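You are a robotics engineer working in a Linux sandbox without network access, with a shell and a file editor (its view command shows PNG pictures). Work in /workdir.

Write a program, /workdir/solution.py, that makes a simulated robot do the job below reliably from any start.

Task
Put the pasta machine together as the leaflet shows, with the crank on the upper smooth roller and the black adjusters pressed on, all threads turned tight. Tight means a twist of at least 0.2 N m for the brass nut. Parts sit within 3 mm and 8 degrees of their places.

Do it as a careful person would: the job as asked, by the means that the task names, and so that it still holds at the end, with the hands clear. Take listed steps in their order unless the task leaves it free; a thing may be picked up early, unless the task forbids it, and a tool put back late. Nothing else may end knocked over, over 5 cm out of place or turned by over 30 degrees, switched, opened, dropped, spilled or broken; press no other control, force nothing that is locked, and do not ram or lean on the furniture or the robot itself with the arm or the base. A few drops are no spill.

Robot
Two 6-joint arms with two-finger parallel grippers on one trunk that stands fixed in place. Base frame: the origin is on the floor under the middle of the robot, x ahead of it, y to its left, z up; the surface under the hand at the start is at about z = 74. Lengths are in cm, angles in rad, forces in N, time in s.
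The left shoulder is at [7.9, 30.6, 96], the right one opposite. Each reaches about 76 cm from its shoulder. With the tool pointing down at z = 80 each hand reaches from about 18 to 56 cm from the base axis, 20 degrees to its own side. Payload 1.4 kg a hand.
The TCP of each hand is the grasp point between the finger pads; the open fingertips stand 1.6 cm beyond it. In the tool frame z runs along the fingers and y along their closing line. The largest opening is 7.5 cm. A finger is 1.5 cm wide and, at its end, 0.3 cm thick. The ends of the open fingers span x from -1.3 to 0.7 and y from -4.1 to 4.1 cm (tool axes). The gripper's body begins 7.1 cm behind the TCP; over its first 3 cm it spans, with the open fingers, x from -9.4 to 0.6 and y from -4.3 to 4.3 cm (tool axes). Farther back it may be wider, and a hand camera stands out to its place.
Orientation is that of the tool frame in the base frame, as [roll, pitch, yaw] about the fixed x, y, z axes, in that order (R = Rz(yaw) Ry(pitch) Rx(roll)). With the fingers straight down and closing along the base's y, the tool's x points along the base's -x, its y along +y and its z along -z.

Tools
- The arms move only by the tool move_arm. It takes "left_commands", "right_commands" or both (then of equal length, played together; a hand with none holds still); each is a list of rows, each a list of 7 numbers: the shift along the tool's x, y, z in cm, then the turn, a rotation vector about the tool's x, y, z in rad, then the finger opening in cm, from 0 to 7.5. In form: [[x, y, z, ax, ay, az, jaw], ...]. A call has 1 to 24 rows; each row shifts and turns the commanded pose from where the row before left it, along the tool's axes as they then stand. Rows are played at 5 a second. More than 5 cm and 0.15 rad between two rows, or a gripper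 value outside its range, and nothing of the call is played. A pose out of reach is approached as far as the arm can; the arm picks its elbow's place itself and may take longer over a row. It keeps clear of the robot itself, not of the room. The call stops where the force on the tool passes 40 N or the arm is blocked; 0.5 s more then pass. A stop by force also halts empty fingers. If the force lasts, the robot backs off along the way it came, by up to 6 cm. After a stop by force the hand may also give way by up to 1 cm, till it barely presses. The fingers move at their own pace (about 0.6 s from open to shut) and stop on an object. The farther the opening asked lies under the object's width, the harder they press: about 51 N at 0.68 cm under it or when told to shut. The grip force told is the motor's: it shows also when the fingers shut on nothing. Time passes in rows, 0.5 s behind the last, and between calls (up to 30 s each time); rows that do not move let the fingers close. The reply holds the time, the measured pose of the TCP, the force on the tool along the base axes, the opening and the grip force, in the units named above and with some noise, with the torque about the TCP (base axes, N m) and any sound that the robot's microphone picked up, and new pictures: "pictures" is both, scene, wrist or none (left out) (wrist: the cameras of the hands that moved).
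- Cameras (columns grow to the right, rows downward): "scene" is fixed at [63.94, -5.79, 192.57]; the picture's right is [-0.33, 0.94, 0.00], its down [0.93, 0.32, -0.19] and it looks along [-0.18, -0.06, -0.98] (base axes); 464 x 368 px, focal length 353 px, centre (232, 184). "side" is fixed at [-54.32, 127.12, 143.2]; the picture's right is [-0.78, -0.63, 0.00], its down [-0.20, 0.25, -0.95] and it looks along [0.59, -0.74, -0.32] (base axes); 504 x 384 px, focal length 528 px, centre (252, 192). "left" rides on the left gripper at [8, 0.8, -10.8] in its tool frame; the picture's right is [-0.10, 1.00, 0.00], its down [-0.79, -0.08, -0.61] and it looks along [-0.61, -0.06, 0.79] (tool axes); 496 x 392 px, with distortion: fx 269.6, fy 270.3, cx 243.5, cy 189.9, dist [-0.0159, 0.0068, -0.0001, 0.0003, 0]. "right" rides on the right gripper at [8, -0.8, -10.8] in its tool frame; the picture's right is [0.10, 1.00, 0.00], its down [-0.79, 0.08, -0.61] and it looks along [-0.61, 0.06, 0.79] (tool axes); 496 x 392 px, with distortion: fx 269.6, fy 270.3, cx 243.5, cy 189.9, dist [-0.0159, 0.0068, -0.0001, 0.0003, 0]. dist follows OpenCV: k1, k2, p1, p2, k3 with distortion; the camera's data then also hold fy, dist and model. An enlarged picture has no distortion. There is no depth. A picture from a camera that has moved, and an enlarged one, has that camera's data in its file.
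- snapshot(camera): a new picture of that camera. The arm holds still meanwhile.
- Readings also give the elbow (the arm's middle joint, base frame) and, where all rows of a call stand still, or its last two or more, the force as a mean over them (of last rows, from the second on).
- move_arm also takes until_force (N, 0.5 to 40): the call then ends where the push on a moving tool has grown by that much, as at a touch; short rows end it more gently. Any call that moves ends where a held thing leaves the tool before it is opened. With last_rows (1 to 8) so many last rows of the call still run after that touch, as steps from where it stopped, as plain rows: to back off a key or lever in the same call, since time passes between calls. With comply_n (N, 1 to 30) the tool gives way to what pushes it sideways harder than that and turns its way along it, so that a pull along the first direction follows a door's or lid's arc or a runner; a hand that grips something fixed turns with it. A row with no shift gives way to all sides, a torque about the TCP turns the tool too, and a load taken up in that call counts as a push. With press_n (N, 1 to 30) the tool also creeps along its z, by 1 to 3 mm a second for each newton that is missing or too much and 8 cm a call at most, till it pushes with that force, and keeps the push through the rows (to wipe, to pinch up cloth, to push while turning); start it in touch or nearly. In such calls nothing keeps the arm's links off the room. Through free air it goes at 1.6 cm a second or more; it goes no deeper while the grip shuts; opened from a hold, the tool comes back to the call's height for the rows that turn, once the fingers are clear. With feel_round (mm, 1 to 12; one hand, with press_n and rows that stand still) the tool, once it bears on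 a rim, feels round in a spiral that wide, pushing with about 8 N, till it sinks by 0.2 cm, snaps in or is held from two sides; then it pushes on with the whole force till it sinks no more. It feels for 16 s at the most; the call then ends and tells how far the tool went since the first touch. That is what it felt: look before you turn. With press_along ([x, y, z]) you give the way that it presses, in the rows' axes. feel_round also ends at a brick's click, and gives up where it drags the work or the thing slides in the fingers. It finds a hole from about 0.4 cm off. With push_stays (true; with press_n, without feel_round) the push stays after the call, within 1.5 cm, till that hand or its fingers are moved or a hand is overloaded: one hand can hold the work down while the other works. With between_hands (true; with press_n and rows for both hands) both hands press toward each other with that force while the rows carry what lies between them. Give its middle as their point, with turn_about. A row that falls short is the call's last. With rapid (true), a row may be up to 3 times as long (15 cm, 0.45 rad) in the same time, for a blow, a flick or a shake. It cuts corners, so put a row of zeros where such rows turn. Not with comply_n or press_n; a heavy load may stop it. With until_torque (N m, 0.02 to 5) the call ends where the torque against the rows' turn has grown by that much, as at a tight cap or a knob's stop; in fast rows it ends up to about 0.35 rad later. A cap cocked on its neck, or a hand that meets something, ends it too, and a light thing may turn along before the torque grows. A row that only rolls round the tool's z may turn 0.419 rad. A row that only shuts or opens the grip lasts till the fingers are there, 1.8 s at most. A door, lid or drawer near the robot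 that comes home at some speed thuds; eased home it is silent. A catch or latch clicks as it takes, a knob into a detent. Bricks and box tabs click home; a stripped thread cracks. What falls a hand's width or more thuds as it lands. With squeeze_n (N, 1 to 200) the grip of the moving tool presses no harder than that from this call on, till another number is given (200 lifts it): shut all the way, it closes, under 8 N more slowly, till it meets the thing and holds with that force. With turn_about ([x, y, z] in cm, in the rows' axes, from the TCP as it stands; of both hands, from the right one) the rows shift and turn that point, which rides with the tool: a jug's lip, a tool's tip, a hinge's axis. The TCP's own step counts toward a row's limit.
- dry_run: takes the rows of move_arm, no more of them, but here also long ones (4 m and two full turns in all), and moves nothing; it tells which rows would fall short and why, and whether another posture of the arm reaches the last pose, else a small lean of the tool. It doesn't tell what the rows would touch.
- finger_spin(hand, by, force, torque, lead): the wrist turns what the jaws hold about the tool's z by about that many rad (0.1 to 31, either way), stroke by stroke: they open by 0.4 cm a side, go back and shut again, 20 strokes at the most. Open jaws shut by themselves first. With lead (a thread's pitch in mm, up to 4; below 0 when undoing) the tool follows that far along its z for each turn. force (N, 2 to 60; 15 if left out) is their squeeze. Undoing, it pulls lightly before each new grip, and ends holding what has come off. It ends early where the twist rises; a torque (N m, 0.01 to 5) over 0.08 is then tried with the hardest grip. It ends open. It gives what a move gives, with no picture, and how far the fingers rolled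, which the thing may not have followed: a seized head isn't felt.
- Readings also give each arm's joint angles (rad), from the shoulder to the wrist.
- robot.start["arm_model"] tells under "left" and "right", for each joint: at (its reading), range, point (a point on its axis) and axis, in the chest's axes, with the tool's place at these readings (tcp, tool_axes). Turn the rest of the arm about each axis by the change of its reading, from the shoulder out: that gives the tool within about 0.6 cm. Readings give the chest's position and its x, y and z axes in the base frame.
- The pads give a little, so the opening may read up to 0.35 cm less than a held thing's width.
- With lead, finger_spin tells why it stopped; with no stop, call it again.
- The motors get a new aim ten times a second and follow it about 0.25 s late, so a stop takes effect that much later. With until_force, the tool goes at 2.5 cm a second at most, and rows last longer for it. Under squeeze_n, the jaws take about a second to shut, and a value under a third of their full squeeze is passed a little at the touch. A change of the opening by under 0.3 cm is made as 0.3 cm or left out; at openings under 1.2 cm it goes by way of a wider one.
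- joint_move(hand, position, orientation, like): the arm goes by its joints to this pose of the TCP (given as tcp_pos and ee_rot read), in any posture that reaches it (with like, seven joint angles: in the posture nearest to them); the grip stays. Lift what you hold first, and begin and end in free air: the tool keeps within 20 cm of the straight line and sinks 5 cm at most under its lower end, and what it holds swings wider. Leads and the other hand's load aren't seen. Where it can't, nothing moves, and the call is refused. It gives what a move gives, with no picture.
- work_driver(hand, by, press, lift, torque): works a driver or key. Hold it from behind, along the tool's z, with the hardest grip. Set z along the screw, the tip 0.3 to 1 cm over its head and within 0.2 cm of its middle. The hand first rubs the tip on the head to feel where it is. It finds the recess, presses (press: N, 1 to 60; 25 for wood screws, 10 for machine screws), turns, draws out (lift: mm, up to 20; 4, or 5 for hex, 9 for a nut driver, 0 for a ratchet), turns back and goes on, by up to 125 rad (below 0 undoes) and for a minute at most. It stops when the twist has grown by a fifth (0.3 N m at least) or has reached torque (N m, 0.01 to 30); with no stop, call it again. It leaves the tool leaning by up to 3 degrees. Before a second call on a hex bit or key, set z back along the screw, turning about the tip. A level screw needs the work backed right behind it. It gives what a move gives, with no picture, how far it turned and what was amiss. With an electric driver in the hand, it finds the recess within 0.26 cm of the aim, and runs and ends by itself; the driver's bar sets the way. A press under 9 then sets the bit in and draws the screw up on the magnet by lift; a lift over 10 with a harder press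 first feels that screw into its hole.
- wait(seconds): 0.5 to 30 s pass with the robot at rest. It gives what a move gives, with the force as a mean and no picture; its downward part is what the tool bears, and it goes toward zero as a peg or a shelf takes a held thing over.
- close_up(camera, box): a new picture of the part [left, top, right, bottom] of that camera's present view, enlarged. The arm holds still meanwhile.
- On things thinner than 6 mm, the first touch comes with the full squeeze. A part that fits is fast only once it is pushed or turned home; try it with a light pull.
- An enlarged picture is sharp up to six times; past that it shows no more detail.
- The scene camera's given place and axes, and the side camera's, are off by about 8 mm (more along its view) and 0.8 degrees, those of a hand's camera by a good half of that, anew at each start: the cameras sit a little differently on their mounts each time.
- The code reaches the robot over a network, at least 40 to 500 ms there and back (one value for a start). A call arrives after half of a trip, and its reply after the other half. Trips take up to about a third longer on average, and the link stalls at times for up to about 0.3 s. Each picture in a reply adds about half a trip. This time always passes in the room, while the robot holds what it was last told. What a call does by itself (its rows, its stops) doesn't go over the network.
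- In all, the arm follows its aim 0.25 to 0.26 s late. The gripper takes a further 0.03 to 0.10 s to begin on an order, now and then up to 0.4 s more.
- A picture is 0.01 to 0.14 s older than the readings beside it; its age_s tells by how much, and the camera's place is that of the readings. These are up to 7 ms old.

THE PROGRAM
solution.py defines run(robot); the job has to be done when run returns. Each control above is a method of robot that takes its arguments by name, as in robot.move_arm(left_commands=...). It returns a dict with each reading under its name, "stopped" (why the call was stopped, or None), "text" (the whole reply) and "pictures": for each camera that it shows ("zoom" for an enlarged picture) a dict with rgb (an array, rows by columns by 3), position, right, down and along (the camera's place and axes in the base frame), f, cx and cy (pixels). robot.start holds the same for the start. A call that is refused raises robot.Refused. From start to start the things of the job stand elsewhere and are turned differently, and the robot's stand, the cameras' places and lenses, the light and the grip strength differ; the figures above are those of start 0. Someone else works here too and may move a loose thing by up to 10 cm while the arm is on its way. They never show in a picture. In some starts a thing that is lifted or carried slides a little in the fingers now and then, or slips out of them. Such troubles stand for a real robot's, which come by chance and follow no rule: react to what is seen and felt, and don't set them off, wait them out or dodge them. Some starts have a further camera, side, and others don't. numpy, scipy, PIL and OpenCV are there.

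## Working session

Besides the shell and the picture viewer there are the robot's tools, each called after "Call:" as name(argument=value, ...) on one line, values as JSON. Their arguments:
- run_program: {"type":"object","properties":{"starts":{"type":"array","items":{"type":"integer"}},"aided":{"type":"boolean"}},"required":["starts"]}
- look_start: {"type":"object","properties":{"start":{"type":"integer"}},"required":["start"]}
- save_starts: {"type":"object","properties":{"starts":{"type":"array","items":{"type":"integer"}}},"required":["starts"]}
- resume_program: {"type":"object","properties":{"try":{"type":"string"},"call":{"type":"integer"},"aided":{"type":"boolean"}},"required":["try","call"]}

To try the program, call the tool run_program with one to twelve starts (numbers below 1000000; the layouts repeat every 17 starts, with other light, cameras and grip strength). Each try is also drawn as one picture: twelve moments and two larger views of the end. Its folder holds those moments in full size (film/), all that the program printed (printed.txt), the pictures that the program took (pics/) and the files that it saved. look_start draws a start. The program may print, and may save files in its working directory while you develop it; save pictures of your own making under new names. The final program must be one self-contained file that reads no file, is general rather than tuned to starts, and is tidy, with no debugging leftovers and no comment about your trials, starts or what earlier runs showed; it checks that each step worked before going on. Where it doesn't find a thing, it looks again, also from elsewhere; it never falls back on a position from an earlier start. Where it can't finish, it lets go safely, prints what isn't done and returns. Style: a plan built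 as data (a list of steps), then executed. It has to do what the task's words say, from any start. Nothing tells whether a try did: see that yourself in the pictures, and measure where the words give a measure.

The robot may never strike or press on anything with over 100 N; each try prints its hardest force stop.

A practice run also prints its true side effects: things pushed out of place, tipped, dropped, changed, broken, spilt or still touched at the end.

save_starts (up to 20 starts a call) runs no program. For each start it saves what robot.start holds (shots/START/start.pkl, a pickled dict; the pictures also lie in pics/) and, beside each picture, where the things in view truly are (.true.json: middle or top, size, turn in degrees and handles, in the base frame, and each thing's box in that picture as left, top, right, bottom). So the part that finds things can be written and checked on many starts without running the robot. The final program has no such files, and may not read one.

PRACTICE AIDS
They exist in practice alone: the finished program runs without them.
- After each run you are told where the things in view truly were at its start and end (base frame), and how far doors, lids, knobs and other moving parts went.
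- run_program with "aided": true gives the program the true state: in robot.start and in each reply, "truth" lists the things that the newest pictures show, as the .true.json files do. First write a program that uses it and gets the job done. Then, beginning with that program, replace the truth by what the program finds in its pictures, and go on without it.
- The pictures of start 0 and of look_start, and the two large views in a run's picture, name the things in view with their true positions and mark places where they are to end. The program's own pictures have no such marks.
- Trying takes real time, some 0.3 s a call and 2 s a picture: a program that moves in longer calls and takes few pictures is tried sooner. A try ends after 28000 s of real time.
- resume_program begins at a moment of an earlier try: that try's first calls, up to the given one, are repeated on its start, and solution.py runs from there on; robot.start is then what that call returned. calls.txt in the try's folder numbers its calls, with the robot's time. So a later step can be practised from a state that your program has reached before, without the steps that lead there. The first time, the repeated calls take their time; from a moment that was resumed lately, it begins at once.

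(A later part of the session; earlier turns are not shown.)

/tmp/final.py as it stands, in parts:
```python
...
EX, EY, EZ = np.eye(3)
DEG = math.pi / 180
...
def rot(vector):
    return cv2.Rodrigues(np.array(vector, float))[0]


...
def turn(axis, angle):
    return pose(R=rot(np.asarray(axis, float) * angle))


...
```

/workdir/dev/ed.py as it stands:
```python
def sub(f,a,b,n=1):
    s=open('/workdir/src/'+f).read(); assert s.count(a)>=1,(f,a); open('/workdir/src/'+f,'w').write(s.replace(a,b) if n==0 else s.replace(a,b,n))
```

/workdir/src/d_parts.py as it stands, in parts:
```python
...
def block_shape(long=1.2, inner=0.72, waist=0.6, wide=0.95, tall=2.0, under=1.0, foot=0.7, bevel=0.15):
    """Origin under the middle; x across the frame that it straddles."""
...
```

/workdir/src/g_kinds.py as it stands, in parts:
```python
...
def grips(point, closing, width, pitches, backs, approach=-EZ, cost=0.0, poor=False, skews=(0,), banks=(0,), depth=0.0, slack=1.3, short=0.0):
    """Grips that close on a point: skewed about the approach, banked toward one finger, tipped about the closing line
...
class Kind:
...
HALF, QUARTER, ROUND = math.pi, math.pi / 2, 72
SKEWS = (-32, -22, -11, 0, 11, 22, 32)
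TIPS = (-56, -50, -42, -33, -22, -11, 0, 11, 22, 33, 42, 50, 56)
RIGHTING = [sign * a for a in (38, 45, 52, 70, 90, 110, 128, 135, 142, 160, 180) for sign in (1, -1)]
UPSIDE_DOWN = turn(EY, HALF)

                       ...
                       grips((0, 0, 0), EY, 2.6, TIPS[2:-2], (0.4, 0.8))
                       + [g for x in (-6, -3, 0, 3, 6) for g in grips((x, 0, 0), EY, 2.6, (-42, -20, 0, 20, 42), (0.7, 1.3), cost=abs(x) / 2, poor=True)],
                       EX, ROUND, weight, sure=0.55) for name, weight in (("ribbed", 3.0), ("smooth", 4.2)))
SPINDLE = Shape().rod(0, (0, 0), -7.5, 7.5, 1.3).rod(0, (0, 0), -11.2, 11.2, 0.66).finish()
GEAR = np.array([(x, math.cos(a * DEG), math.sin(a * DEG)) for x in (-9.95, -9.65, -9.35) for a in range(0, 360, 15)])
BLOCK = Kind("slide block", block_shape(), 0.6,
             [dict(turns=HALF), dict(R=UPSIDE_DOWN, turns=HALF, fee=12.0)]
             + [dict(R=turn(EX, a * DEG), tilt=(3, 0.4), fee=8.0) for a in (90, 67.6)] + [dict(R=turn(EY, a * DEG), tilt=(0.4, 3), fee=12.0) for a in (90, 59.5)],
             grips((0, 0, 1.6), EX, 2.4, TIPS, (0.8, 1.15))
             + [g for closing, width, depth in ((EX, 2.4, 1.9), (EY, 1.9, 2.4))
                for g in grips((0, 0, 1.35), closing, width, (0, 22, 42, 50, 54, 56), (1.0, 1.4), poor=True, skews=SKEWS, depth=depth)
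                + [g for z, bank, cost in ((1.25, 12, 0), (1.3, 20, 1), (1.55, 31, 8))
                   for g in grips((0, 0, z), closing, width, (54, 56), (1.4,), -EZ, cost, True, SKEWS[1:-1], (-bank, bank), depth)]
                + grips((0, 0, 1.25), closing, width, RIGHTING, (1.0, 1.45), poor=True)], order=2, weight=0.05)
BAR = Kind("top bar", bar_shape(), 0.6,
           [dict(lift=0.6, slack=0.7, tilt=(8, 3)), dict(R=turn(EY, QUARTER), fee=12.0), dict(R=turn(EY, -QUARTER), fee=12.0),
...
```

```bash
cd /workdir; cat src/k_motion.py; cat src/m_handle.py
```

```text
# ---------------------------------------------------------------- moving about without touching anything

def clearance(world, arm, tools, opening, solids, carried=None):
    """For each tool pose the least distance from arm, hand and carried points to table, things and the other arm."""
    tools = np.reshape(tools, (-1, 4, 4))
    centres, radii = arm.balls(tools, opening)
    own = np.inf
    if carried is not None:
        points = carried @ tools[:, :3, :3].transpose(0, 2, 1) + tools[:, None, :3, 3]
        own = np.linalg.norm(points[:, :, None] - centres[:, None, radii == LINK_RADIUS][:, :, :5], axis=3).min((1, 2)) - LINK_RADIUS - 1
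        centres, radii = np.concatenate([centres, points], 1), np.concatenate([radii, np.full(len(carried), 0.3)])
    right, left = world.sides
    room = np.minimum.reduce([centres[..., 2] - world.level, centres[..., 1] - right, left - centres[..., 1]]) - radii
    small = radii < 2
    for chosen, within in ((small, 4.5), (~small, 8.0)):
        points = centres[:, chosen].reshape(-1, 3)
        distance = solids.distance(points, within).reshape(len(tools), -1) - radii[chosen]
        room[:, chosen] = np.minimum(room[:, chosen], distance)
    return np.minimum(room.min(1), own)


def arm_room(arm, tools):
    other = arm.partner
    mine, radii = arm.balls(tools, arm.width)
    theirs, sizes = other.balls(other.tool, other.width)
    a, b = radii > 1.1, sizes > 1.1
    apart = np.linalg.norm(mine[:, a, None] - theirs[0, b], axis=3) - radii[a, None] - sizes[b]
    return apart.min((1, 2))


def joint_path(arm, corners, pace=1.0):
    """Joint angles row by row along straight pieces, gentle at both ends."""
    dense = np.vstack([np.linspace(a, b, 12, endpoint=False) for a, b in zip(corners, corners[1:])] + [corners[-1]])
    poses = [arm.kin.forward(q) for q in dense]
    rows = np.cumsum([0] + [max(d / 3.6, a / 0.125, 1e-9) for d, a in map(gap, poses, poses[1:])]) / pace
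    ease = np.array([0.25, 0.85])
    marks = np.concatenate([ease, np.linspace(0.85, rows[-1] - 0.85, math.ceil(rows[-1] - 1.7) + 1)[1:-1], rows[-1] - ease[::-1], rows[-1:]]) \
        if rows[-1] > 2.2 else rows[-1] * np.array([0.15, 0.5, 0.85, 1])
    return np.stack([np.interp(marks, rows, column) for column in dense.T], 1)


def route(world, arm, goal, opening, inland=None):
    """Corners in joint space of a way to the goal that keeps clear of everything, or None.

    With inland, a held part stays that far inside the table's edge, or as far as it is at the ends of the way."""
    start, end = arm.q, arm.kin.solve(goal)[0][0]
    solids = world.obstacles()
    carried = apply(arm.grasp, arm.held.shape.outline) if arm.held else None
    room = lambda tools: np.minimum(clearance(world, arm, tools, opening, solids, carried), arm_room(arm, tools) - 2)
    ends = np.array([arm.tool, goal])
    slack = room(ends) - 0.25
    depth = lambda tools: world.inland((tools @ arm.grasp @ pose(arm.held.shape.centre))[:, :3, 3]).min()
    inland = inland and min(inland, depth(ends) - 1.5)

    def drawn_off(q, back, height):
        T = arm.kin.forward(q) @ shift(z=-back)
        straight, margin, _ = arm.kin.solve(np.array([moved(T, (0, 0, height)), T]))
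        if margin[0] > 0.03 or margin[1] < 0:
            return np.clip(straight[0], *arm.kin.limits.T)
        return straight[1] - np.eye(6)[1] * height / max(30.0, np.linalg.norm(T[:2, 3] - arm.kin.root[:2]))

    def is_clear(a, b, gain=0.08):
        """Whether a straight piece has room, which has to grow by gain with the distance from the way's ends."""
        length = np.abs(b - a) @ (50, 50, 40, 25, 20, 10)
        fine = np.array([d / length for d in (0.35, 0.7, 1.1, 1.6, 2.8, 4.5) if d < length / 2])
        shares = np.concatenate([np.linspace(0, 1, min(2 + int(length / 2), 45)), fine, 1 - fine])
        tools = np.array([arm.kin.forward(a + s * (b - a)) for s in shares])
        away = np.linalg.norm(tools[:, None, :3, 3] - ends[:, :3, 3], axis=2)
        return (inland is None or depth(tools) > inland) and (room(tools) >= np.minimum(2.0, (slack + gain * away).min(1))).all()

    def ways_out(q):
        """Lists of corners that lead from an end of the way into open air, each with its length."""
        ways = []
        for back in (0, 3, 7):
            way = [q, drawn_off(q, back, 0)][:1 + bool(back)]
            if len(way) == 1 or is_clear(*way):
                ways.append((1.5 * back, way))
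                for height in (4, 8, 13, 19, 26):
                    way = way + [drawn_off(q, back, height)]
                    if not is_clear(*way[-2:]):
                        break
                    ways.append((1.5 * back + height, way))
        return ways

    if is_clear(start, end, 0.4):
        return [start, end]
    pairs = sorted(itertools.product(ways_out(start), ways_out(end)), key=lambda pair: pair[0][0] + pair[1][0])
    for gain, ((_, out), (_, back)) in itertools.product((0.4, 0.08), pairs[:25] + pairs[25::5]):
        if is_clear(out[-1], back[-1], gain):
            return out + back[::-1]
    middle = arm.kin.solve(tool_pose(arm.kin.root + ((36, 0, 6) if inland else (26, 0, 8)), 0, 0.3))[0][0]
    halves = []
    for q in (start, end):
        via = np.concatenate([q[:1], middle[1:]])
        halves.append(next((way + [via] for _, way in sorted(ways_out(q), key=lambda item: item[0]) if is_clear(way[-1], via)), None))
    return halves[0] + halves[1][::-1] if all(halves) and is_clear(halves[0][-1], halves[1][-1]) else None


def travel(world, arm, goal, opening=None, rest=1):
    """Takes the hand to a pose through free air; the other arm makes way if it has to."""
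    opening = arm.jaw if opening is None else opening
    wide = arm.width if arm.held else max(opening, arm.width)
    steady(world, arm)
    find_way = lambda: arm.held and route(world, arm, goal, wide, 9.0) or route(world, arm, goal, wide)
    corners = find_way() if arm_room(arm, goal)[0] > 4 or is_parked(arm.partner) else None
    if corners is None and not is_parked(arm.partner):
        park(world, arm.partner)
        corners = find_way()
    if corners is None:
        world.letdowns.append((arm, goal))
    arm.jaw = float(min(opening, WIDEST))
    go_along(world, arm, corners, rest)


class NoWay(Trouble):
    """No route keeps clear of everything."""


def go_along(world, arm, corners, rest=1):
    if corners is None:
        raise NoWay(f"the {arm.hand} arm finds no free way")
    arrived = arm.follow(joint_path(arm, corners), rest=rest)
    check_hold(world, arm)
    if not arrived:
        raise Trouble(f"the {arm.hand} arm was stopped on its way")
    steady(world, arm)


def steady(world, arm):
    """Gives an arm whose commanded pose is in doubt a known one, if it has room for that."""
    carried = apply(arm.grasp, arm.held.shape.outline) if arm.held else None
    if (arm.adrift or arm.calls > 16) and clearance(world, arm, arm.tool, arm.width, world.obstacles(), carried)[0] > 1.2:
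        arm.anchor()
        check_hold(world, arm)


def parking_poses(arm):
    """Poses with the hand drawn in high beside its shoulder."""
    outward = -arm.kin.side
    places = ((0.2, 18), (0.7, 18), (-0.5, 18), (-1.0, 16), (-1.45, 15))
    return [tool_pose(arm.kin.root + (radius * math.cos(a), outward * radius * math.sin(a), 4), outward * a, 0.1) for a, radius in places]


def is_parked(arm):
    return gap(arm.tool, parking_poses(arm)[0])[0] < 3


def park(world, arm):
    if not is_parked(arm):
        steady(world, arm)
        go_along(world, arm, route(world, arm, parking_poses(arm)[0], arm.width))


def clear_the_view(world, unseen):
    """Parks both arms where they hide least from the scene camera, above all of what is unseen; gives what they hide."""
    view = world.expected_view()
    weight = (world.work_area(view) & ~world.work_area(view, 22)) * (1 + 20 * unseen)
    for arm in world.arms.values():
        poses = parking_poses(arm)
        hidden = [(world.arm_mask(view, [(arm, T)]) * weight).sum() + 30 * k for k, T in enumerate(poses)]
        travel(world, arm, poses[np.argmin(hidden + 1e9 * (arm_room(arm, np.array(poses)) < 8))])
    return world.arm_mask(view, [(arm, arm.tool) for arm in world.arms.values()])


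def viewing_poses(world, arm, target, count, near=20, far=36):
    """Random tool poses, well clear of everything, from which the hand's camera sees the target."""
    random = np.random.default_rng(int(arm.reply["time"]))
    sight, tools = arm.mount[:3, :3] @ unit((0, -0.3, 1)), []
    towards = math.atan2(*(target - arm.kin.root)[1::-1])
    for _ in range(count):
        R = tool_pose((0, 0, 0), towards + random.uniform(-1.7, 1.7), random.uniform(-0.7, 0.9), random.uniform(-0.7, 0.7))[:3, :3]
        if (R @ sight)[2] < -0.5:
            tools.append(pose(target - random.uniform(near, far) * R @ sight - R @ arm.mount[:3, 3], R))
    tools = np.array(tools)
    q, margin, _ = arm.kin.solve(tools)
    tools = tools[(margin > 0.15) & (np.abs(q[:, 4] - QUARTER) < 1.0) & (tools[:, 2, 3] > world.level + 14)]
    return tools[np.minimum(clearance(world, arm, tools, arm.width, world.obstacles()), arm_room(arm, tools) - 3) > 2.9] if len(tools) else tools


def look_at_machine(world, arm):
    """Places the machine by a picture of a hand's camera, or else of the scene's."""
    border = 1.0 + 3 * world.calibration.doubt(arm) if arm else 8.0
    return world.sight_machine(arm, world.close_up(arm, apply(world.machine, BASE.shape.corners), border))


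def confirm_machine(world, arm):
    if not look_at_machine(world, arm):
        raise Trouble("the machine is not where it was")


def look_from_elsewhere(world, arm, points, but=()):
    """Takes the hand to a nearby pose from which its camera has a free view of some points from another side."""
    target, solids = points.mean(0), world.obstacles(but)
    tools = next((found for far in (26, 45) if len(found := viewing_poses(world, arm, target, 400, 16, far))), None)
    if tools is None:
        raise Trouble(f"the {arm.hand} hand finds no place to look from")
    eyes = (tools @ arm.mount)[:, :3, 3]
    sides = np.array([unit(eye - target) @ unit(arm.camera[:3, 3] - target) for eye in eyes])
    hidden = np.array([solids.hidden(eye, points) for eye in eyes])
    costs = np.abs(arm.kin.solve(tools)[0] - arm.q).max(1) + 3 * (sides > 0.9) - (eyes[:, 2] - target[2]) / 20 + 6 * hidden.mean(1)
    travel(world, arm, tools[costs.argmin()], rest=2)


def calibrate(world, arm, looks):
    """Looks at the machine from the poses that tell most about the arm's errors."""
    calibration = world.calibration
    park(world, arm.partner)
    tools = list(viewing_poses(world, arm, apply(world.machine, (-1.8, 0, 3)), 500))
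    good = 0
    for _ in range(2 * looks):
        def worth(T):
            q = arm.kin.solve(T)[0][0]
            rows = calibration.hand_rows(arm.hand, arm.kin, q, arm.kin.holding_torque(q), T @ arm.mount)
            return np.linalg.slogdet(calibration.expect(rows) + spread(0.05, 0.1))[1] - 0.5 * np.abs(q - arm.q).max()
        if good == looks or not tools:
            break
        travel(world, arm, tools.pop(int(np.argmax([worth(T) for T in tools]))), rest=2)
        good += look_at_machine(world, arm)
    if good < looks - 1:
        raise Trouble(f"the {arm.hand} hand's camera does not make out the machine")
# ---------------------------------------------------------------- picking up and putting down

def look_at_held(world, arm, grasps=None, freedom=1.0, view=None):
    """Finds how the held thing sits in the fingers, searching more widely if it has slid."""
    view = view or world.close_up(arm, apply(arm.tool @ arm.grasp, arm.held.shape.corners), 1.5)
    poses, fits = [arm.tool @ grasp for grasp in grasps or [arm.grasp]], []
    for scale in (freedom, 3.0):
        cov = spread(scale * np.array([0.25, 0.1, 0.25]), scale * np.array([2.0, 4.0, 2.0]), arm.tool)
        fits.append(world.sight_held(arm, view, poses, cov, arm.tool[:3, 3]))
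        if fits[0].support > 0.62:
            break
    best = fits[-1] if fits[-1].support > fits[0].support + 0.06 else fits[0]
    if best.support > 0.35:
        arm.hold = inv(view.T) @ best.T
    return best.support


def refute(world, thing):
    world.forget(thing)
    world.refuted += [(thing.kind, thing.sighted_at), (thing.kind, thing.centre)]


def examine(world, thing):
    """Places a loose thing anew by a look from above, or else strikes it out."""
    thing.examined, arm = True, arm_beside(world, thing.centre)
    look_from_elsewhere(world, arm, apply(thing.T, thing.shape.outline), [thing])
    if not world.sight_thing(arm, thing):
        refute(world, thing)
        raise Trouble(f"the {thing.kind.name} is not where it was")


def arm_beside(world, point):
    """The arm on whose side a point lies, with the other one out of its way."""
    return use(world, min(world.arms.values(), key=lambda arm: np.linalg.norm(arm.kin.root - point)))


def search_closely(world, kind):
    """Looks for a missing part with the hands' cameras: in and round the machine, where one fell, and then all over the table."""
    patch = np.array([(x, y, 1.0) for x in np.linspace(-7, 7, 6) for y in np.linspace(-7, 7, 6)])
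    places = [apply(world.machine, (x, 0, 1.2)) for x in (0, 0, -13, 13)] + world.drops.get(kind, [])[-1:]
    for place in places + [(x, y, world.level) for y in (-40, -20, 0, 20, 40, -57, 57) for x in (38, 58)]:
        points = patch + place
        if world.on_table(points.mean(0)):
            arm = arm_beside(world, points.mean(0))
            look_from_elsewhere(world, arm, points[world.obstacles().distance(points) > 0.3])
            if world.scan(arm, kind, points.mean(0)):
                return


def close_fingers(arm, width):
    jaws = [width + 0.25, width - 0.2, 0.0, 0.0] if width > 1.2 else [0.0, 0.0]
    arm.jaw = 0.0
    arm.play([[0, 0, 0, 0, 0, 0, min(jaw, WIDEST)] for jaw in jaws])


def pick(world, arm, thing, T, grip):
    """Takes a loose thing; gives False, with the hand still empty, if another grip is due.

    A grip that comes to nothing stays on the list of letdowns, which makes it dearer from then on."""
    kind, planned = thing.kind, T @ grip.T
    world.letdowns.append((arm, planned))
    try:
        travel(world, arm, planned @ shift(z=-STAND_OFF), grip.width + grip.slack, rest=2)
    except NoWay:
        return False
    if not world.sight_thing(arm, thing):
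        examine(world, thing)
        return False
    T = kind.twin_nearest(thing.T, T)
    tool = T @ grip.T
    distance, angle = gap(tool, planned)
    room = clearance(world, arm, tool, grip.width + grip.slack, world.obstacles([thing]))[0]
    trace("pick", arm.hand, kind.name, "off %.2f %.1f room %.2f margin %.2f" % (distance, angle / DEG, room, arm.kin.margin(tool)[0]))
    if distance > 1.5 or angle > 12 * DEG:
        world.letdowns.pop()
        return False
    if arm.kin.margin(tool)[0] < 0 or room < -0.1:
        return False
    if arm.reach(tool @ shift(z=-2.2), 0.25) > 0.8:
        return False
    if arm.reach(tool, 0.2, tries=2) > 0.45 and arm.reach(tool, 0.4, tries=4) > 0.55:
        trace("POOR: pick miss", arm.miss(tool))
        arm.glide(tool @ shift(z=-STAND_OFF), 1.2, free=False)
        return False
    slip = inv(arm.tool) @ tool
    trace("closing", slip[:3, 3])
    slip = pose(slip[:3, 3] * (1, 0, 1), rot(rotvec(slip) * EY))
    close_fingers(arm, grip.width)
    if arm.width < max(0.25, 0.6 * grip.width - 0.2) or arm.width > grip.width + 1.2:
        let_go(world, arm, grip.width + grip.slack + 0.5)
        raise Trouble(f"the fingers missed the {kind.name}")
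    world.letdowns.pop()
    grasps = [slip @ inv(grip.settled), slip @ inv(grip.T)]
    arm.held, arm.hold, arm.load, arm.gripped = thing, inv(arm.mount) @ grasps[0], kind.weight, grip
    arm.glide(moved(arm.tool, (0, 0, 2.8)), 0.9, rest=2)
    check_hold(world, arm)
    support = look_at_held(world, arm, grasps[:1 + grip.poor])
    if support < 0.76 and kind.shape.radius < 2.5 and is_turned_over(world, arm, support):
        trace("POOR: TURNED OVER")
        thing.T = tool @ arm.grasp
        put_away(world, arm)
    return bool(arm.held)


def is_turned_over(world, arm, support):
    """Whether a small part fits the picture of the fingers much better with another side up."""
    hold, centre = arm.hold, pose(arm.held.shape.centre)
    grasps = [arm.grasp @ centre @ turn(axis, k * QUARTER) @ inv(centre) for axis in (EX, EY) for k in (1, 2, 3)]
    if look_at_held(world, arm, grasps) < support + 0.1:
        arm.hold = hold
    return arm.hold is not hold


class Slipped(Trouble):
    """A part has left the fingers."""


def lose(world, arm):
    """Notes that the held thing has fallen; gives its name."""
    thing, arm.held, arm.load = arm.held, None, 0.0
    trace("LOST", thing.kind.name, apply(arm.tool @ arm.grasp, thing.shape.centre))
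    world.forget(thing)
    world.fallen.add(thing.kind)
    world.drops.setdefault(thing.kind, []).append((*arm.tool[:2, 3], world.level))
    return thing.kind.name


def check_hold(world, arm):
    if arm.held and arm.width < 0.25:
        raise Slipped(f"the {lose(world, arm)} slipped out of the fingers")


def let_go(world, arm, opening):
    """Takes the strain off the arm, opens the fingers and draws them straight back."""
    arm.relax()
    arm.held, arm.load = None, 0.0
    arm.grip(opening)
    arm.glide(arm.tool @ shift(z=-STAND_OFF), 1.2, free=False)


def put_down(world, arm, T):
    """Stands the held thing on the table, at T or a twin of it."""
    thing = arm.held
    tools = T @ thing.kind.twins @ inv(arm.grasp)
    room = np.minimum(arm.kin.margin(tools), 0.3) - 0.1 * np.arccos(-tools[:, 2, 2].clip(-1, 1))
    tool = thing.kind.twin_nearest(T, T) @ inv(arm.grasp) if arm.kin.margin(T @ inv(arm.grasp))[0] > 0.02 else tools[room.argmax()]
    travel(world, arm, moved(tool, (0, 0, 2.5)))
    check_hold(world, arm)
    look_at_held(world, arm, freedom=0.5)
    tool = thing.kind.twin_nearest(T, tool @ arm.grasp) @ inv(arm.grasp)
    arm.glide(moved(tool, (0, 0, 0.5)), 1.0)
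    arm.load = 0.0
    arm.glide(moved(tool, (0, 0, -0.45)), 0.35, free=False, rest=2)
    landed = arm.tool @ arm.grasp
    trace("put", thing.kind.name, landed[:3, 3] - T[:3, 3])
    thing.T, thing.cov = moved(landed, (0, 0, world.level - apply(landed, thing.shape.corners)[:, 2].min())), spread((0.2, 0.2, 0.1), 2)
    thing.fell, thing.score = False, 1.0
    let_go(world, arm, arm.width + max(1.0, arm.gripped.slack))


def put_away(world, arm):
    """Stands the held thing on any free spot, or else back where it was taken from."""
    for spared in (world.reserved(), ()):
        T = handiest(free_spots(world, arm.held, spared, holder=arm), world.obstacles())
        if T is not None:
            break
    put_down(world, use(world, arm), arm.held.T if T is None else T)


def use(world, arm):
    """Gets the other arm out of the way."""
    park(world, arm.partner)
    return arm


def set_aside(world, thing, spared=()):
    """Moves a loose part to a free spot within easy reach, after any that are in the way."""
    thing.shifts += 1
    for _ in range(6):
        chain = plan_move(world, thing, None, spared)
        if chain is None:
            make_room(world, [thing])
            continue
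        start, column, spot = chain[0]
        arm, T, grip = start.choice(column)
        if pick(world, use(world, arm), thing, T, grip):
            return put_down(world, arm, spot.choice(column)[1])
    raise Trouble(f"no grip works for the {thing.kind.name}")


def make_room(world, things):
    """Takes away a part that keeps the hands from one of these; a doubtful one is first looked at from close by."""
    for thing in things:
        if not thing.examined and (thing.fell or thing.score < 0.75):
            return examine(world, thing)
        blocker = blocker_of(world, thing)
        if blocker:
            return set_aside(world, blocker, [thing.centre + [(x, y, 0) for x in (-16, 8) for y in (-12, 12)]])
    for thing in [t for t in things if t.score < 0.7]:
        refute(world, thing)
    raise Trouble(f"no hand can get at the {things[0].kind.name}")
```

```bash
cd /workdir; cat dev/t_bite2.py /tmp/b4.py dev/t_plan.py dev/t_rest.py; cat src/n_job.py src/o_run.py
```

```text
from t_plan import *
w=true_world(13); arm=w.arms['right']; root=arm.kin.root
def boxes(B,s=0.1):
    P=[]
    for b in B:
        g=[np.linspace(a,c,1+math.ceil((c-a)/s)) for a,c in b]
        Q=np.stack(np.meshgrid(*g),-1).reshape(-1,3); on=sum((Q[:,k]==b[k][0])|(Q[:,k]==b[k][1]) for k in range(3))>0
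        P.append(Q[on])
    return np.vstack(P)
CLOUD=boxes([((-.7,.7),(-.6,.6),(0,1)),((-1.2,1.2),(-.6,.6),(1,2)),((.72,1.2),(-.95,.95),(.95,2)),((-1.2,-.72),(-.95,.95),(.95,2))])
def outside(L):
    return np.maximum.reduce([L[:,2]-1.6,L[:,0]-.65,(np.interp(L[:,2],FIN_Z,FIN_BACK)-L[:,0])*.75,(L[:,2]-1.6+L[:,0]-.65+.15)*.7])
COS=math.cos(22*DEG)
def holds(L):
    L=L.copy(); turned=0
    for step in range(22):
        o=outside(L); A,B=L[o<0],L[o<.16]
        if len(A)<5: return 0
        cs=[]
        for s in (1,-1):
            top=(s*A[:,1]).max(); C=A[s*A[:,1]>top-.035]; more=B[(s*B[:,1]).argmax()]; n=np.array([0,s,0.])
            slope=(s*more[1]-top)/.16
            if slope>.3:
                c=A[(s*A[:,1]).argmax()]; d=np.array([1.,0,0]) if c[0]-.65>c[2]-1.6 else np.array([0,0,1.]); n=unit(n-min(slope,1.5)*d)
            cs.append((C[::1+len(C)//25],n))
        (a,na),(b,nb)=cs; D=a[:,None]-b; span=D[...,1].max(); D/=np.linalg.norm(D,axis=2,keepdims=True)+1e-9
        if span<1.0: return 0
        q=np.minimum(D@na,-D@nb); i,j=np.unravel_index(q.argmax(),q.shape)
        if q[i,j]>COS: return 1 if turned<25 else .6
        mid=(a[i]+b[j])/2; tq=np.cross(a[i]-mid,-na)+np.cross(b[j]-mid,-nb); f=-(na+nb)
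        L=(L-mid)@rot(unit(tq+1e-9)*3*DEG).T+mid+.08*f*(1,0,1); turned+=3
    return 0
RING=[(math.cos(a),math.sin(a)) for a in np.arange(6)*math.pi/3]
def tol(T,P=CLOUD):
    L=apply(inv(T),P)
    if not holds(L): return -1
    for m in (.12,.24,.36,.48):
        if not all(holds(L+(m*c,0,m*s)) for c,s in RING): return m-.12
    return .48
rs=np.arange(66,76,.15); yaws=np.arange(0,180,6)
def reach(G):
    Ts=np.array([turn(EZ,y*DEG)@G for y in np.concatenate([yaws,yaws+180])]); out=np.zeros(len(Ts))
    front=np.flatnonzero(Ts[:,0,2]>.4)
    if not len(front): return out[:len(yaws)]
    All=np.repeat(Ts[front][:,None],len(rs),1); All[:,:,:3,3]+=np.stack([root[0]+rs,root[1]+0*rs,74+0*rs],1)
    ok=(arm.kin.margin(All.reshape(-1,4,4))>.02).reshape(len(front),-1); out[front]=(ok*rs).max(1)
    return np.maximum(out[:len(yaws)],out[len(yaws):])
def make(closing,shy,z,skew,bank,pitch,back):
    sq=pose((0,0,z),np.array([np.cross(closing,-EZ),closing,-EZ]).T)@shift(x=shy)
    return sq@turn(EZ,skew*DEG)@turn(EX,bank*DEG)@turn(EY,-pitch*DEG)@shift(z=-back)
if __name__=='__main__':
    c=int(sys.argv[1]); closing,width=((EX,2.4),(EY,1.9))[c]; out=[]
    for shy,z,skew,bank,pitch,back in itertools.product((0,.3,.6,.9,1.2),(1.2,1.35,1.5,1.65),(-32,-22,-11,0,11,22,32),(-31,-20,-12,0,12,20,31),(54,56,58),(.8,1.1,1.4)):
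        T=make(closing,shy,z,skew,bank,pitch,back)
        if arm.lowest(T[None],np.array([width+1.3]))[0]<.08: continue
        r=reach(T)
        if r.max()<70.5: continue
        t=tol(T)
        if t>=0: out.append(((c,shy,z,skew,bank,pitch,back),t,r))
    pickle.dump(out,open(f'/tmp/bite{c}.pkl','wb'))
import sys; sys.path.insert(0,'/workdir/dev')
from t_plan import *
w=true_world(13); arm=w.arms['left']; root=arm.kin.root; rs=np.arange(58,76,.25)
def table(kind,G,down,step,yaws=range(0,180,15)):
    tw=kind.twins[::step]; out=[]
    for y in yaws:
        Ts=np.array([turn(EZ,y*DEG)@down@t@g.T for t in tw for g in G]); op=np.array([g.width+g.slack for t in tw for g in G])
        Ts=Ts[(arm.lowest(Ts,op)>.05)&(Ts[:,2,2]<0)&(Ts[:,0,2]>.1)]
        All=np.repeat(Ts[:,None],len(rs),1); All[:,:,:3,3]+=np.stack([root[0]+rs,root[1]+0*rs,74+0*rs],1)
        out.append(((arm.kin.margin(All.reshape(-1,4,4))>.02).reshape(len(Ts),-1)*rs).max() if len(Ts) else 0)
    return ' '.join('%.1f'%x for x in out)
if __name__=='__main__':
    k=SMOOTH; S=Solids([(k.shape,np.eye(4))]); ok=lambda G:[g for g in G if g.room(S)>-.1]
    for ph in (0,5):
        down=k.rests[0].down@turn(EX,ph*DEG); print('now   ',len(k.grips),table(k,k.grips,down,2))
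        for sk,depth in ((20,2.5),(20,3.5),(35,3.5),(35,4.5)):
            G=ok(grips((0,0,0),EY,2.6,(-54,-42,42,54),(1.3,),poor=True,skews=(-sk,sk),depth=depth)); print(sk,depth,len(G),table(k,G,down,2))
    print(len(BLOCK.grips))
    for r in BLOCK.rests: print(table(BLOCK,BLOCK.grips,r.down,1,range(0,360,24)))
from lib import *
import os
import lib; lib.trace=lambda *a: None
cv2.setNumThreads(1)
class Fake:
    def __init__(s): s.start=start(0)
found=pickle.load(open('data/found.pkl','rb'))
EDGE=[-69,-50,-57,-51,-53,-64,-53,-64,-54,-55,-53.5,-64,-49.5,-58,-58.5,-55,-55]
def true_world(L):
    w=World(Fake()); K={k.name:k for k in KIT}; e=EDGE[L]; w.outline=np.array([(24,e),(24,e+121),(85,e+121),(85,e)],np.float32)
    for a in w.arms.values(): a.read=a.kin.solve(parking_poses(a)[0])[0][0]
    add=lambda k,T: w.things.append(Thing(Sighting(k,T,spread(.1,1),1)))
    for t in truth(L):
        n=t['name']
        if 'base' in n: w.calibration.machine=true_pose(t); w.has_machine=True
        elif 'crank' in n: add(CRANK,pz(*t['centre'],t['yaw'])@shift(-4,-2.75,0)@turn(EX,QUARTER))
        elif 'nut' not in n:
            T=true_pose(t)
            if 'bar' in n: T=pz(*t['centre'],t['yaw'])@shift(z=-1.1)
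            add(K[n],T)
    for n,T,_ in found[L+17]:
        if 'rack' in n or n in('adjuster','brass nut'): add(K[n],moved(T,(0,0,74-apply(T,K[n].shape.corners)[:,2].min())))
    for t in w.things: t.T=moved(t.T,(float(os.environ.get("DX",0)),0,0)); t.examined=True
    w.calibration.machine=moved(w.machine,(float(os.environ.get("DX",0)),0,0))
    return w
def sim(L):
    w=true_world(L); t0=time.time(); out=['%d'%L]; hand={}
    def pick_(world,arm,thing,T,grip):
        hand['t']=thing; out.append('%s%s%.0f%s'%(thing.kind.name.split()[-1][:2],arm.hand[0].upper(),math.degrees(math.acos(-(T@grip.T)[2,2])),'p'*grip.poor)); return True
    def put_(world,arm,T): hand['t'].T=T; out[-1]+='~'
    lib.pick=pick_; lib.put_down=put_; lib.use=lambda w,a:a; lib.look_over_table=lambda w:None; lib.search_closely=lambda *a:None
    def slide(w): w.calibration.machine=w.berth; out.append('berth%s'%w.berth[:2,3].round().tolist()); w.berth=None
    lib.slide_base=slide; lib.learn_arms=lambda *a:None
    try:
        bring_base_near(w); gather(w); out.append('|')
        for s in SEATS[:int(os.environ.get("N",99))]:
            try: arm,T=fetch(w,s); hand['t'].seat=inv(w.machine)@T; out[-1]=out[-1][2:] if not out[-2].endswith('~') else out[-1]
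            except Trouble as e:
                out.append('FAIL(%s %s)'%(e,[t.centre[:2].round().astype(int).tolist() for t in w.loose(s.kind)]))
                if w.loose(s.kind): w.loose(s.kind)[0].seat=s.T
    except Trouble as e: out.append('FAIL(%s)'%e)
    print(' '.join(out),'%.0fs'%(time.time()-t0),flush=True)
if __name__=='__main__':
    for L in sys.argv[1:]: sim(int(L))
from t_plan import *
def test(kind,L=0):
    seat=[s for s in SEATS if s.kind is kind][0]
    for n,rest in enumerate(kind.rests):
        res=[]; t0=time.time()
        for xy,yaw in (((36,-22),0.3),((40,20),2.0),((52,24),4.0),((35,-30),5.2)):
            w=true_world(L); w.calibration.machine=pose((42,0,74),rot(EZ*QUARTER)); w.things=[]
            for s in SEATS[:SEATS.index(seat)]:
                t=Thing(Sighting(s.kind,np.eye(4),None,1)); t.seat=s.T; w.things.append(t)
            th=Thing(Sighting(kind,moved(turn(EZ,yaw)@rest.down,(*xy,74)),spread(.1,1),1)); w.things.append(th)
            ch=plan_move(w,th,seat.stations(w,th))
            res.append('-' if ch is None else '>'.join('%d:%.0f/%.0f'%(kind.rests.index(kind.rest_of(a.choice(c)[1])),*[math.degrees(math.acos(-(s.choice(c)[1]@s.choice(c)[2].T)[2,2])) for s in (a,b)]) for a,c,b in ch))
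        print(kind.name,n,res,'%.1fs'%((time.time()-t0)/4),flush=True)
for k in sys.argv[1:]: test(globals()[k])
# ---------------------------------------------------------------- getting the table ready

def look_over_table(world):
    """Surveys the table, and again with the arms parked otherwise while parts are missing."""
    unseen = clear_the_view(world, False)
    world.survey()
    for _ in range(2):
        if world.unfound() and unseen.any():
            unseen &= clear_the_view(world, unseen)
            world.survey()


def learn_arms(world, looks=6):
    for arm in world.arms.values():
        calibrate(world, arm, looks)


def swept_by(world, T):
    """The patch of table over which the base slides to this pose."""
    plate = BASE.shape.hulls[0]
    return np.vstack([apply(between(world.machine, T, s), plate) for s in (0, 0.5, 1)])


def in_the_way(world, T, things):
    patch = cv2.convexHull(swept_by(world, T)[:, :2].astype(np.float32))
    depth = lambda t: max(cv2.pointPolygonTest(patch, p[:2].tolist(), True) for p in apply(t.T, t.shape.outline))
    return [t for t in things if depth(t) > -1.6]


def rod_reach(world, T):
    """How far the farther rod is from the shoulder on its side."""
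    rods = apply(T, [(-ROD, 0, 0), (ROD, 0, 0)])[:, :2]
    return max(np.linalg.norm(rods - arm.kin.root[:2], axis=1).min() for arm in world.arms.values())


def choose_berth(world):
    """A place for the base where a hand can stand straight over each rod, with little in the way."""
    racks, parts = [t for t in world.loose() if not t.kind.grips], [t for t in world.loose() if t.kind.grips]
    floor = Floor(world, [(t.shape, t.T) for t in racks])
    facing = math.copysign(QUARTER, heading(world.machine))
    places = [pose((x, y, world.level), rot(EZ * (facing + a * DEG))) for x in range(37, 47, 2) for y in np.arange(-9, 10, 1.5) for a in (-12, -6, 0, 6, 12)]

    def price(T):
        room = floor.room(apply(T, BASE.shape.outline)).min()
        return (20 * len(in_the_way(world, T, racks)) + len(in_the_way(world, T, parts)) + 6 / (room + 0.1)
                + 0.6 * max(0, rod_reach(world, T) - 41) + 0.4 * max(0, 14 - world.inland(T[:3, 3])[0]) + 0.05 * abs(wrap(heading(T) - facing)) / DEG)

    return min((T for T in places if rod_reach(world, T) < 44.5), key=price)


def slide_base(world):
    """Takes the base by its two rods and slides it to its berth."""
    base = Thing(Sighting(BASE, world.machine, None, 1.0))
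    ends = [Station(world, base, T, way=(0, 0, 0.1)) for T in (world.machine, world.berth)]
    obstacles = [world.obstacles(), Solids([(BASE.shape, world.berth)])]
    holds = {}
    for h, arm in enumerate(world.arms.values()):
        own = np.array([apply(world.machine, g.T[:3, 3])[1] * arm.kin.side < world.machine[1, 3] * arm.kin.side for g in BASE.grips])
        for end, solids in zip(ends, obstacles):
            end.check(solids, [(h, 0, g) for g in np.flatnonzero(own & np.isfinite(end.costs[h, 0]))])
        costs = np.where(own, ends[0].costs[h, 0] + ends[1].costs[h, 0], np.inf)
        if not np.isfinite(costs.min()):
            raise Trouble(f"the {arm.hand} hand cannot get at the base")
        holds[arm] = BASE.grips[costs.argmin()].T
    for arm, hold in holds.items():
        travel(world, arm, world.machine @ hold @ shift(z=-STAND_OFF), 3.5, rest=2)
        look_at_machine(world, arm)
        arm.reach(world.machine @ hold, 0.3, tries=2)
    for arm in holds:
        close_fingers(arm, 0.8)
        if arm.width < 0.3:
            raise Trouble(f"the {arm.hand} hand missed its rod")
    rods = {arm: apply(inv(arm.tool), apply(world.machine @ hold, (0, 0, 0))) for arm, hold in holds.items()}
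    holds = {arm: inv(world.machine) @ arm.tool for arm in holds}
    now, pull = world.machine, dict.fromkeys(holds, 0.0)
    for _ in range(4):
        count = math.ceil(gap(now, world.berth)[0] / 0.7 + 12 * gap(now, world.berth)[1]) + 2
        rows = {}
        for arm, hold in holds.items():
            path = arm.kin.solve(np.array([between(now, world.berth, (k + 1) / count) @ hold for k in range(count)]))[0]
            pull[arm] += 2.5
            way = (world.berth @ hold - now @ hold)[:3, 3]
            rows[arm] = arm.rows(arm.aims(path, pull[arm] * way / max(1.0, np.linalg.norm(way)))[0])
        play_together(rows)
        now = pose_from_pair([apply(hold, rods[arm]) for arm, hold in holds.items()], [apply(arm.tool, rods[arm]) for arm in holds], world.level)
        trace("slide", now[:3, 3], heading(now) / DEG, [arm.reply[arm.hand + "_wrist_force"] for arm in holds])
        if gap(now, world.berth)[0] < 0.8 and gap(now, world.berth)[1] < 3 * DEG:
            break
    world.calibration.machine = now
    world.calibration.loosen(0.6, 2)
    for arm in holds:
        arm.relax()
    for arm in holds:
        let_go(world, arm, 3.5)
    world.berth = None


def pose_from_pair(own, found, level):
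    """The pose on the table that takes two points of a body to where they were found."""
    angle = lambda pair: math.atan2(*(pair[1] - pair[0])[1::-1])
    R = rot(EZ * (angle(found) - angle(own)))
    return pose((*(np.mean(found, 0) - R @ np.mean(own, 0))[:2], level), R)


def bring_base_near(world):
    for _ in range(3):
        if rod_reach(world, world.machine) < 45:
            return
        world.berth = choose_berth(world)
        trace("berth", world.berth[:3, 3], heading(world.berth) / DEG)
        for thing in in_the_way(world, world.berth, [t for t in world.loose() if t.kind.grips]):
            set_aside(world, thing)
        checkpoint(world, "cleared")
        slide_base(world)
        look_over_table(world)
        learn_arms(world, 2)
    raise Trouble("the base does not come within reach")


def gather(world):
    """Fetches forward the parts that the growing machine would cut off from the hands, or leave only bad grips on."""
    for thing in [t for t in world.loose() if t.kind.grips and t.kind is not FRAME and t.score > 0.6]:
        last = max(k for k, seat in enumerate(SEATS) if seat.kind is thing.kind)
        gone = {seat.kind for seat in SEATS[:last]} - {thing.kind}
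        built = [(seat.kind.shape, world.machine @ seat.T) for seat in SEATS[:last]]
        cost = lambda more: Station(world, thing, thing.T).least_cost(world.obstacles([thing] + [t for t in world.loose() if t.kind in gone], more))
        later = cost(built)
        if later > 7 and later > cost([]) + 1.5:
            set_aside(world, thing)
# ---------------------------------------------------------------- the plan

class Step:
    def __init__(self, goal, action, seat=None):
        self.goal, self.action, self.seat = goal, action, seat

    def take(self, world):
        self.action(world, *([self.seat] if self.seat else []))


def make_plan():
    fastenings = {NUT: ("tighten", tighten), ADJUSTER: ("press home", press_home), CRANK: ("settle", settle_crank)}
    plan = [Step("find the parts", look_over_table),
            Step("learn the errors of the arms", learn_arms),
            Step("bring the base within reach", bring_base_near),
            Step("gather the far parts", gather)]
    for seat in SEATS:
        plan.append(Step(f"fit {seat.name}", install, seat))
        if seat.kind in fastenings:
            verb, action = fastenings[seat.kind]
            plan.append(Step(f"{verb} {seat.name}", action, seat))
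    return plan + [Step("draw the hands back", draw_back)]


def draw_back(world):
    for arm in world.arms.values():
        park(world, arm)


def get_clear(world):
    """Takes the strain off the arms, and empty fingers away from whatever they touch."""
    reply = world.robot.wait(seconds=0.5)
    for arm in world.arms.values():
        arm.note(reply)
        if arm.held and arm.width < 0.25:
            lose(world, arm)
        room = clearance(world, arm, arm.tool, arm.width, world.obstacles())[0]
        if not arm.held and room < 0.5:
            let_go(world, arm, max(arm.jaw, arm.width + RELEASE))
        elif arm.adrift and room < 2:
            arm.glide(moved(arm.tool, (0, 0, 3)), 0.9, free=False)


def give_up(world, left):
    """Puts down what the hands hold, draws them back and says what is not done."""
    try:
        get_clear(world)
        for arm in world.arms.values():
            if arm.held:
                put_away(world, arm)
        draw_back(world)
    except Exception as trouble:
        print(f"while letting go: {trouble}")
    print("not done: " + "; ".join(step.goal for step in left))


def recover(world, step, setbacks):
    """Gets ready for another try: at first with a held part still in hand, later from fresh looks at table and machine."""
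    get_clear(world)
    holders = [arm for arm in world.arms.values() if arm.held]
    if not holders or setbacks > 1 or step.action is not install:
        for arm in holders:
            put_away(world, arm)
        look_over_table(world)
    if setbacks > 1:
        for hand in HANDS:
            world.calibration.unsettle(hand)
        learn_arms(world, 2)


MOST_SETBACKS = 8


def run(robot):
    world, plan = World(robot), make_plan()
    carry_out(world, plan, set())


def carry_out(world, plan, done):
    setbacks, upset = dict.fromkeys(plan, 0), False
    while left := [step for step in plan if step not in done or step.seat not in (None, *world.filled)]:
        step = left[0]
        done -= set(left)
        if setbacks[step] == MOST_SETBACKS:
            return give_up(world, left)
        try:
            if upset:
                recover(world, step, setbacks[step])
                upset = False
                continue
            trace("STEP", step.goal)
            step.take(world)
            done.add(step)
            checkpoint(world, [plan.index(s) for s in done])
        except Exception as trouble:
            print(f"{step.goal}: {trouble}")
            trace("TROUBLE", trouble, "" if isinstance(trouble, Trouble) else traceback.format_exc())
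            setbacks[step] += 1
            upset = True
    print("the pasta machine is put together")
```

```bash
cd /workdir/dev; python3 - <<'E'
from ed import sub
sub('g_kinds.py','''BLOCK = Kind("slide block", block_shape(), 0.6,
             [dict(turns=HALF), dict(R=UPSIDE_DOWN, turns=HALF, fee=12.0)]
             + [dict(R=turn(EX, a * DEG), tilt=(3, 0.4), fee=8.0) for a in (90, 67.6)] + [dict(R=turn(EY, a * DEG), tilt=(0.4, 3), fee=12.0) for a in (90, 59.5)],
             grips((0, 0, 1.6), EX, 2.4, TIPS, (0.8, 1.15))
             + [g for closing, width, depth in ((EX, 2.4, 1.9), (EY, 1.9, 2.4))
                for g in grips((0, 0, 1.35), closing, width, (0, 22, 42, 50, 54, 56), (1.0, 1.4), poor=True, skews=SKEWS, depth=depth)
                + [g for z, bank, cost in ((1.25, 12, 0), (1.3, 20, 1), (1.55, 31, 8))
                   for g in grips((0, 0, z), closing, width, (54, 56), (1.4,), -EZ, cost, True, SKEWS[1:-1], (-bank, bank), depth)]
                + grips((0, 0, 1.25), closing, width, RIGHTING, (1.0, 1.45), poor=True)], order=2, weight=0.05)
''','''TOPPLED = ((EX, 90), (EX, 67.6), (EY, 90), (EY, 59.5))


def poor_block_grips():
    """Grips for a slide block that stands far off or has toppled."""
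    found = []
    for closing, width, depth, short in ((EX, 2.4, 1.9, 0.0), (EY, 1.9, 1.2, 0.6)):
        found += grips((0, 0, 1.25), closing, width, RIGHTING, (1.0, 1.45), poor=True)
        found += grips((0, 0, 1.35), closing, width, (0, 22), (1.0, 1.4), poor=True, skews=SKEWS[1:-1], depth=depth + 2 * short)
        found += grips((0, 0, 1.35), closing, width, (42, 50), (1.0, 1.4), poor=True, skews=SKEWS, depth=depth, short=short)
        for z, bank, cost in ((1.35, 0, 0), (1.35, 12, 0), (1.5, 20, 1), (1.65, 31, 6)):
            skews = SKEWS[1:-1] if bank else SKEWS
            found += grips((0, 0, z), closing, width, STEEPEST, (1.4,), -EZ, cost, True, skews, {-bank, bank}, depth, short=short)
    for axis, angle in TOPPLED:
        down = -rot(axis * angle * DEG)[2]
        for z, closing, width, depth in ((1.45, axis, 2.4 if axis is EX else 1.9, 1.0), (1.0, np.cross(down, axis), 2.0, 2.0)):
            found += grips(z * EZ - 0.5 * down, closing, width, STEEPEST[:1], (1.4,), down, 2, True, SKEWS, depth=depth)
    return found


BLOCK = Kind("slide block", block_shape(), 0.6,
             [dict(turns=HALF), dict(R=UPSIDE_DOWN, turns=HALF, fee=12.0)]
             + [dict(R=turn(axis, a * DEG), tilt=0.4 + 2.6 * axis[:2], fee=8.0 if axis is EX else 12.0) for axis, a in TOPPLED],
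             grips((0, 0, 1.6), EX, 2.4, TIPS, (0.8, 1.15)) + poor_block_grips(), order=2, weight=0.05)
''')
sub('g_kinds.py','''TIPS = (-56, -50, -42, -33, -22, -11, 0, 11, 22, 33, 42, 50, 56)
''','''TIPS = (-56, -50, -42, -33, -22, -11, 0, 11, 22, 33, 42, 50, 56)
STEEPEST = (54, 56)
''')
sub('g_kinds.py','''(0.7, 1.3), cost=abs(x) / 2, poor=True)],
''','''(0.7, 1.3), cost=abs(x) / 2, poor=True)]
                       + [g for x in (-6, 0, 6) for g in grips((x, 0, 0), EY, 2.6, (-42, 42), (1.3,), cost=2 + abs(x) / 2, poor=True, banks=(5,))]
                       + grips((0, 0, 0), EY, 2.6, (-54, -42, 42, 54), (1.3,), cost=6, poor=True, skews=(-35, 35), depth=3.5),
''')
E
cat build.py | head -30; cat lib.py | head -30
```

```text
#!/usr/bin/env python3
"""build.py [extra files...]: concatenates src/*.py (+extras) into solution.py"""
import sys,glob
fs=sorted(glob.glob('/workdir/src/*.py'))+sys.argv[1:]
open('/workdir/solution.py','w').write('\n\n\n'.join(open(f).read().strip('\n') for f in fs)+'\n')
import glob,pickle,json,sys,os
for _f in sorted(glob.glob(os.environ.get('SRC','/workdir/src')+'/*.py')):
    exec(compile(open(_f).read(),_f,'exec'),globals())
np.set_printoptions(precision=3,suppress=True,linewidth=170)
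from mont import mont
from PIL import Image
def start(s): return pickle.load(open(f'/workdir/shots/{s}/start.pkl','rb'))
def truth(s):
    T={}
    for f in glob.glob(f'/workdir/shots/{s%17}/pics/*.true.json'):
        for t in json.load(open(f))['things']: T[(t['name'],tuple(t['centre']))]=t
    return [T[k] for k in sorted(T)]
def loadpic(f):
    d=json.load(open(f[:-4]+'.json')); d['rgb']=np.array(Image.open(f).convert('RGB')); return d
def overlay(v,bodies,scale=2,crop=None,gain=1.0):
    im=cv2.resize(np.clip(v.rgb*float(gain),0,255).astype(np.uint8),None,fx=scale,fy=scale,interpolation=cv2.INTER_CUBIC)
    bl=Solids((b.shape,b.T) for b in bodies)
    for b in bodies:
        if not b.matched: continue
        e=v.visible(b.shape,b.T,bl,most=3000)
        for p in (v.project(apply(b.T,e[:,:3]))+.5)*scale-.5:
            cv2.circle(im,(int(p[0]*8),int(p[1]*8)),8,(0,255,255),-1,cv2.LINE_AA,3)
    return im
def rectify(v,T,xr,yr,ppc=40,gain=1.0,grid=1):
    """plane z=0 of T; x to the right, y up"""
    xs=np.arange(xr[0],xr[1],1/ppc); ys=np.arange(yr[1],yr[0],-1/ppc)
    P=np.stack([*np.meshgrid(xs,ys),np.zeros((len(ys),len(xs)))],-1)
    im=cv2.remap(np.clip(v.rgb*float(gain),0,255).astype(np.uint8),v.project(apply(T,P)).astype(np.float32),None,cv2.INTER_CUBIC)
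    o=im.copy()
    for x in np.arange(math.ceil(xr[0]),xr[1],grid):
```

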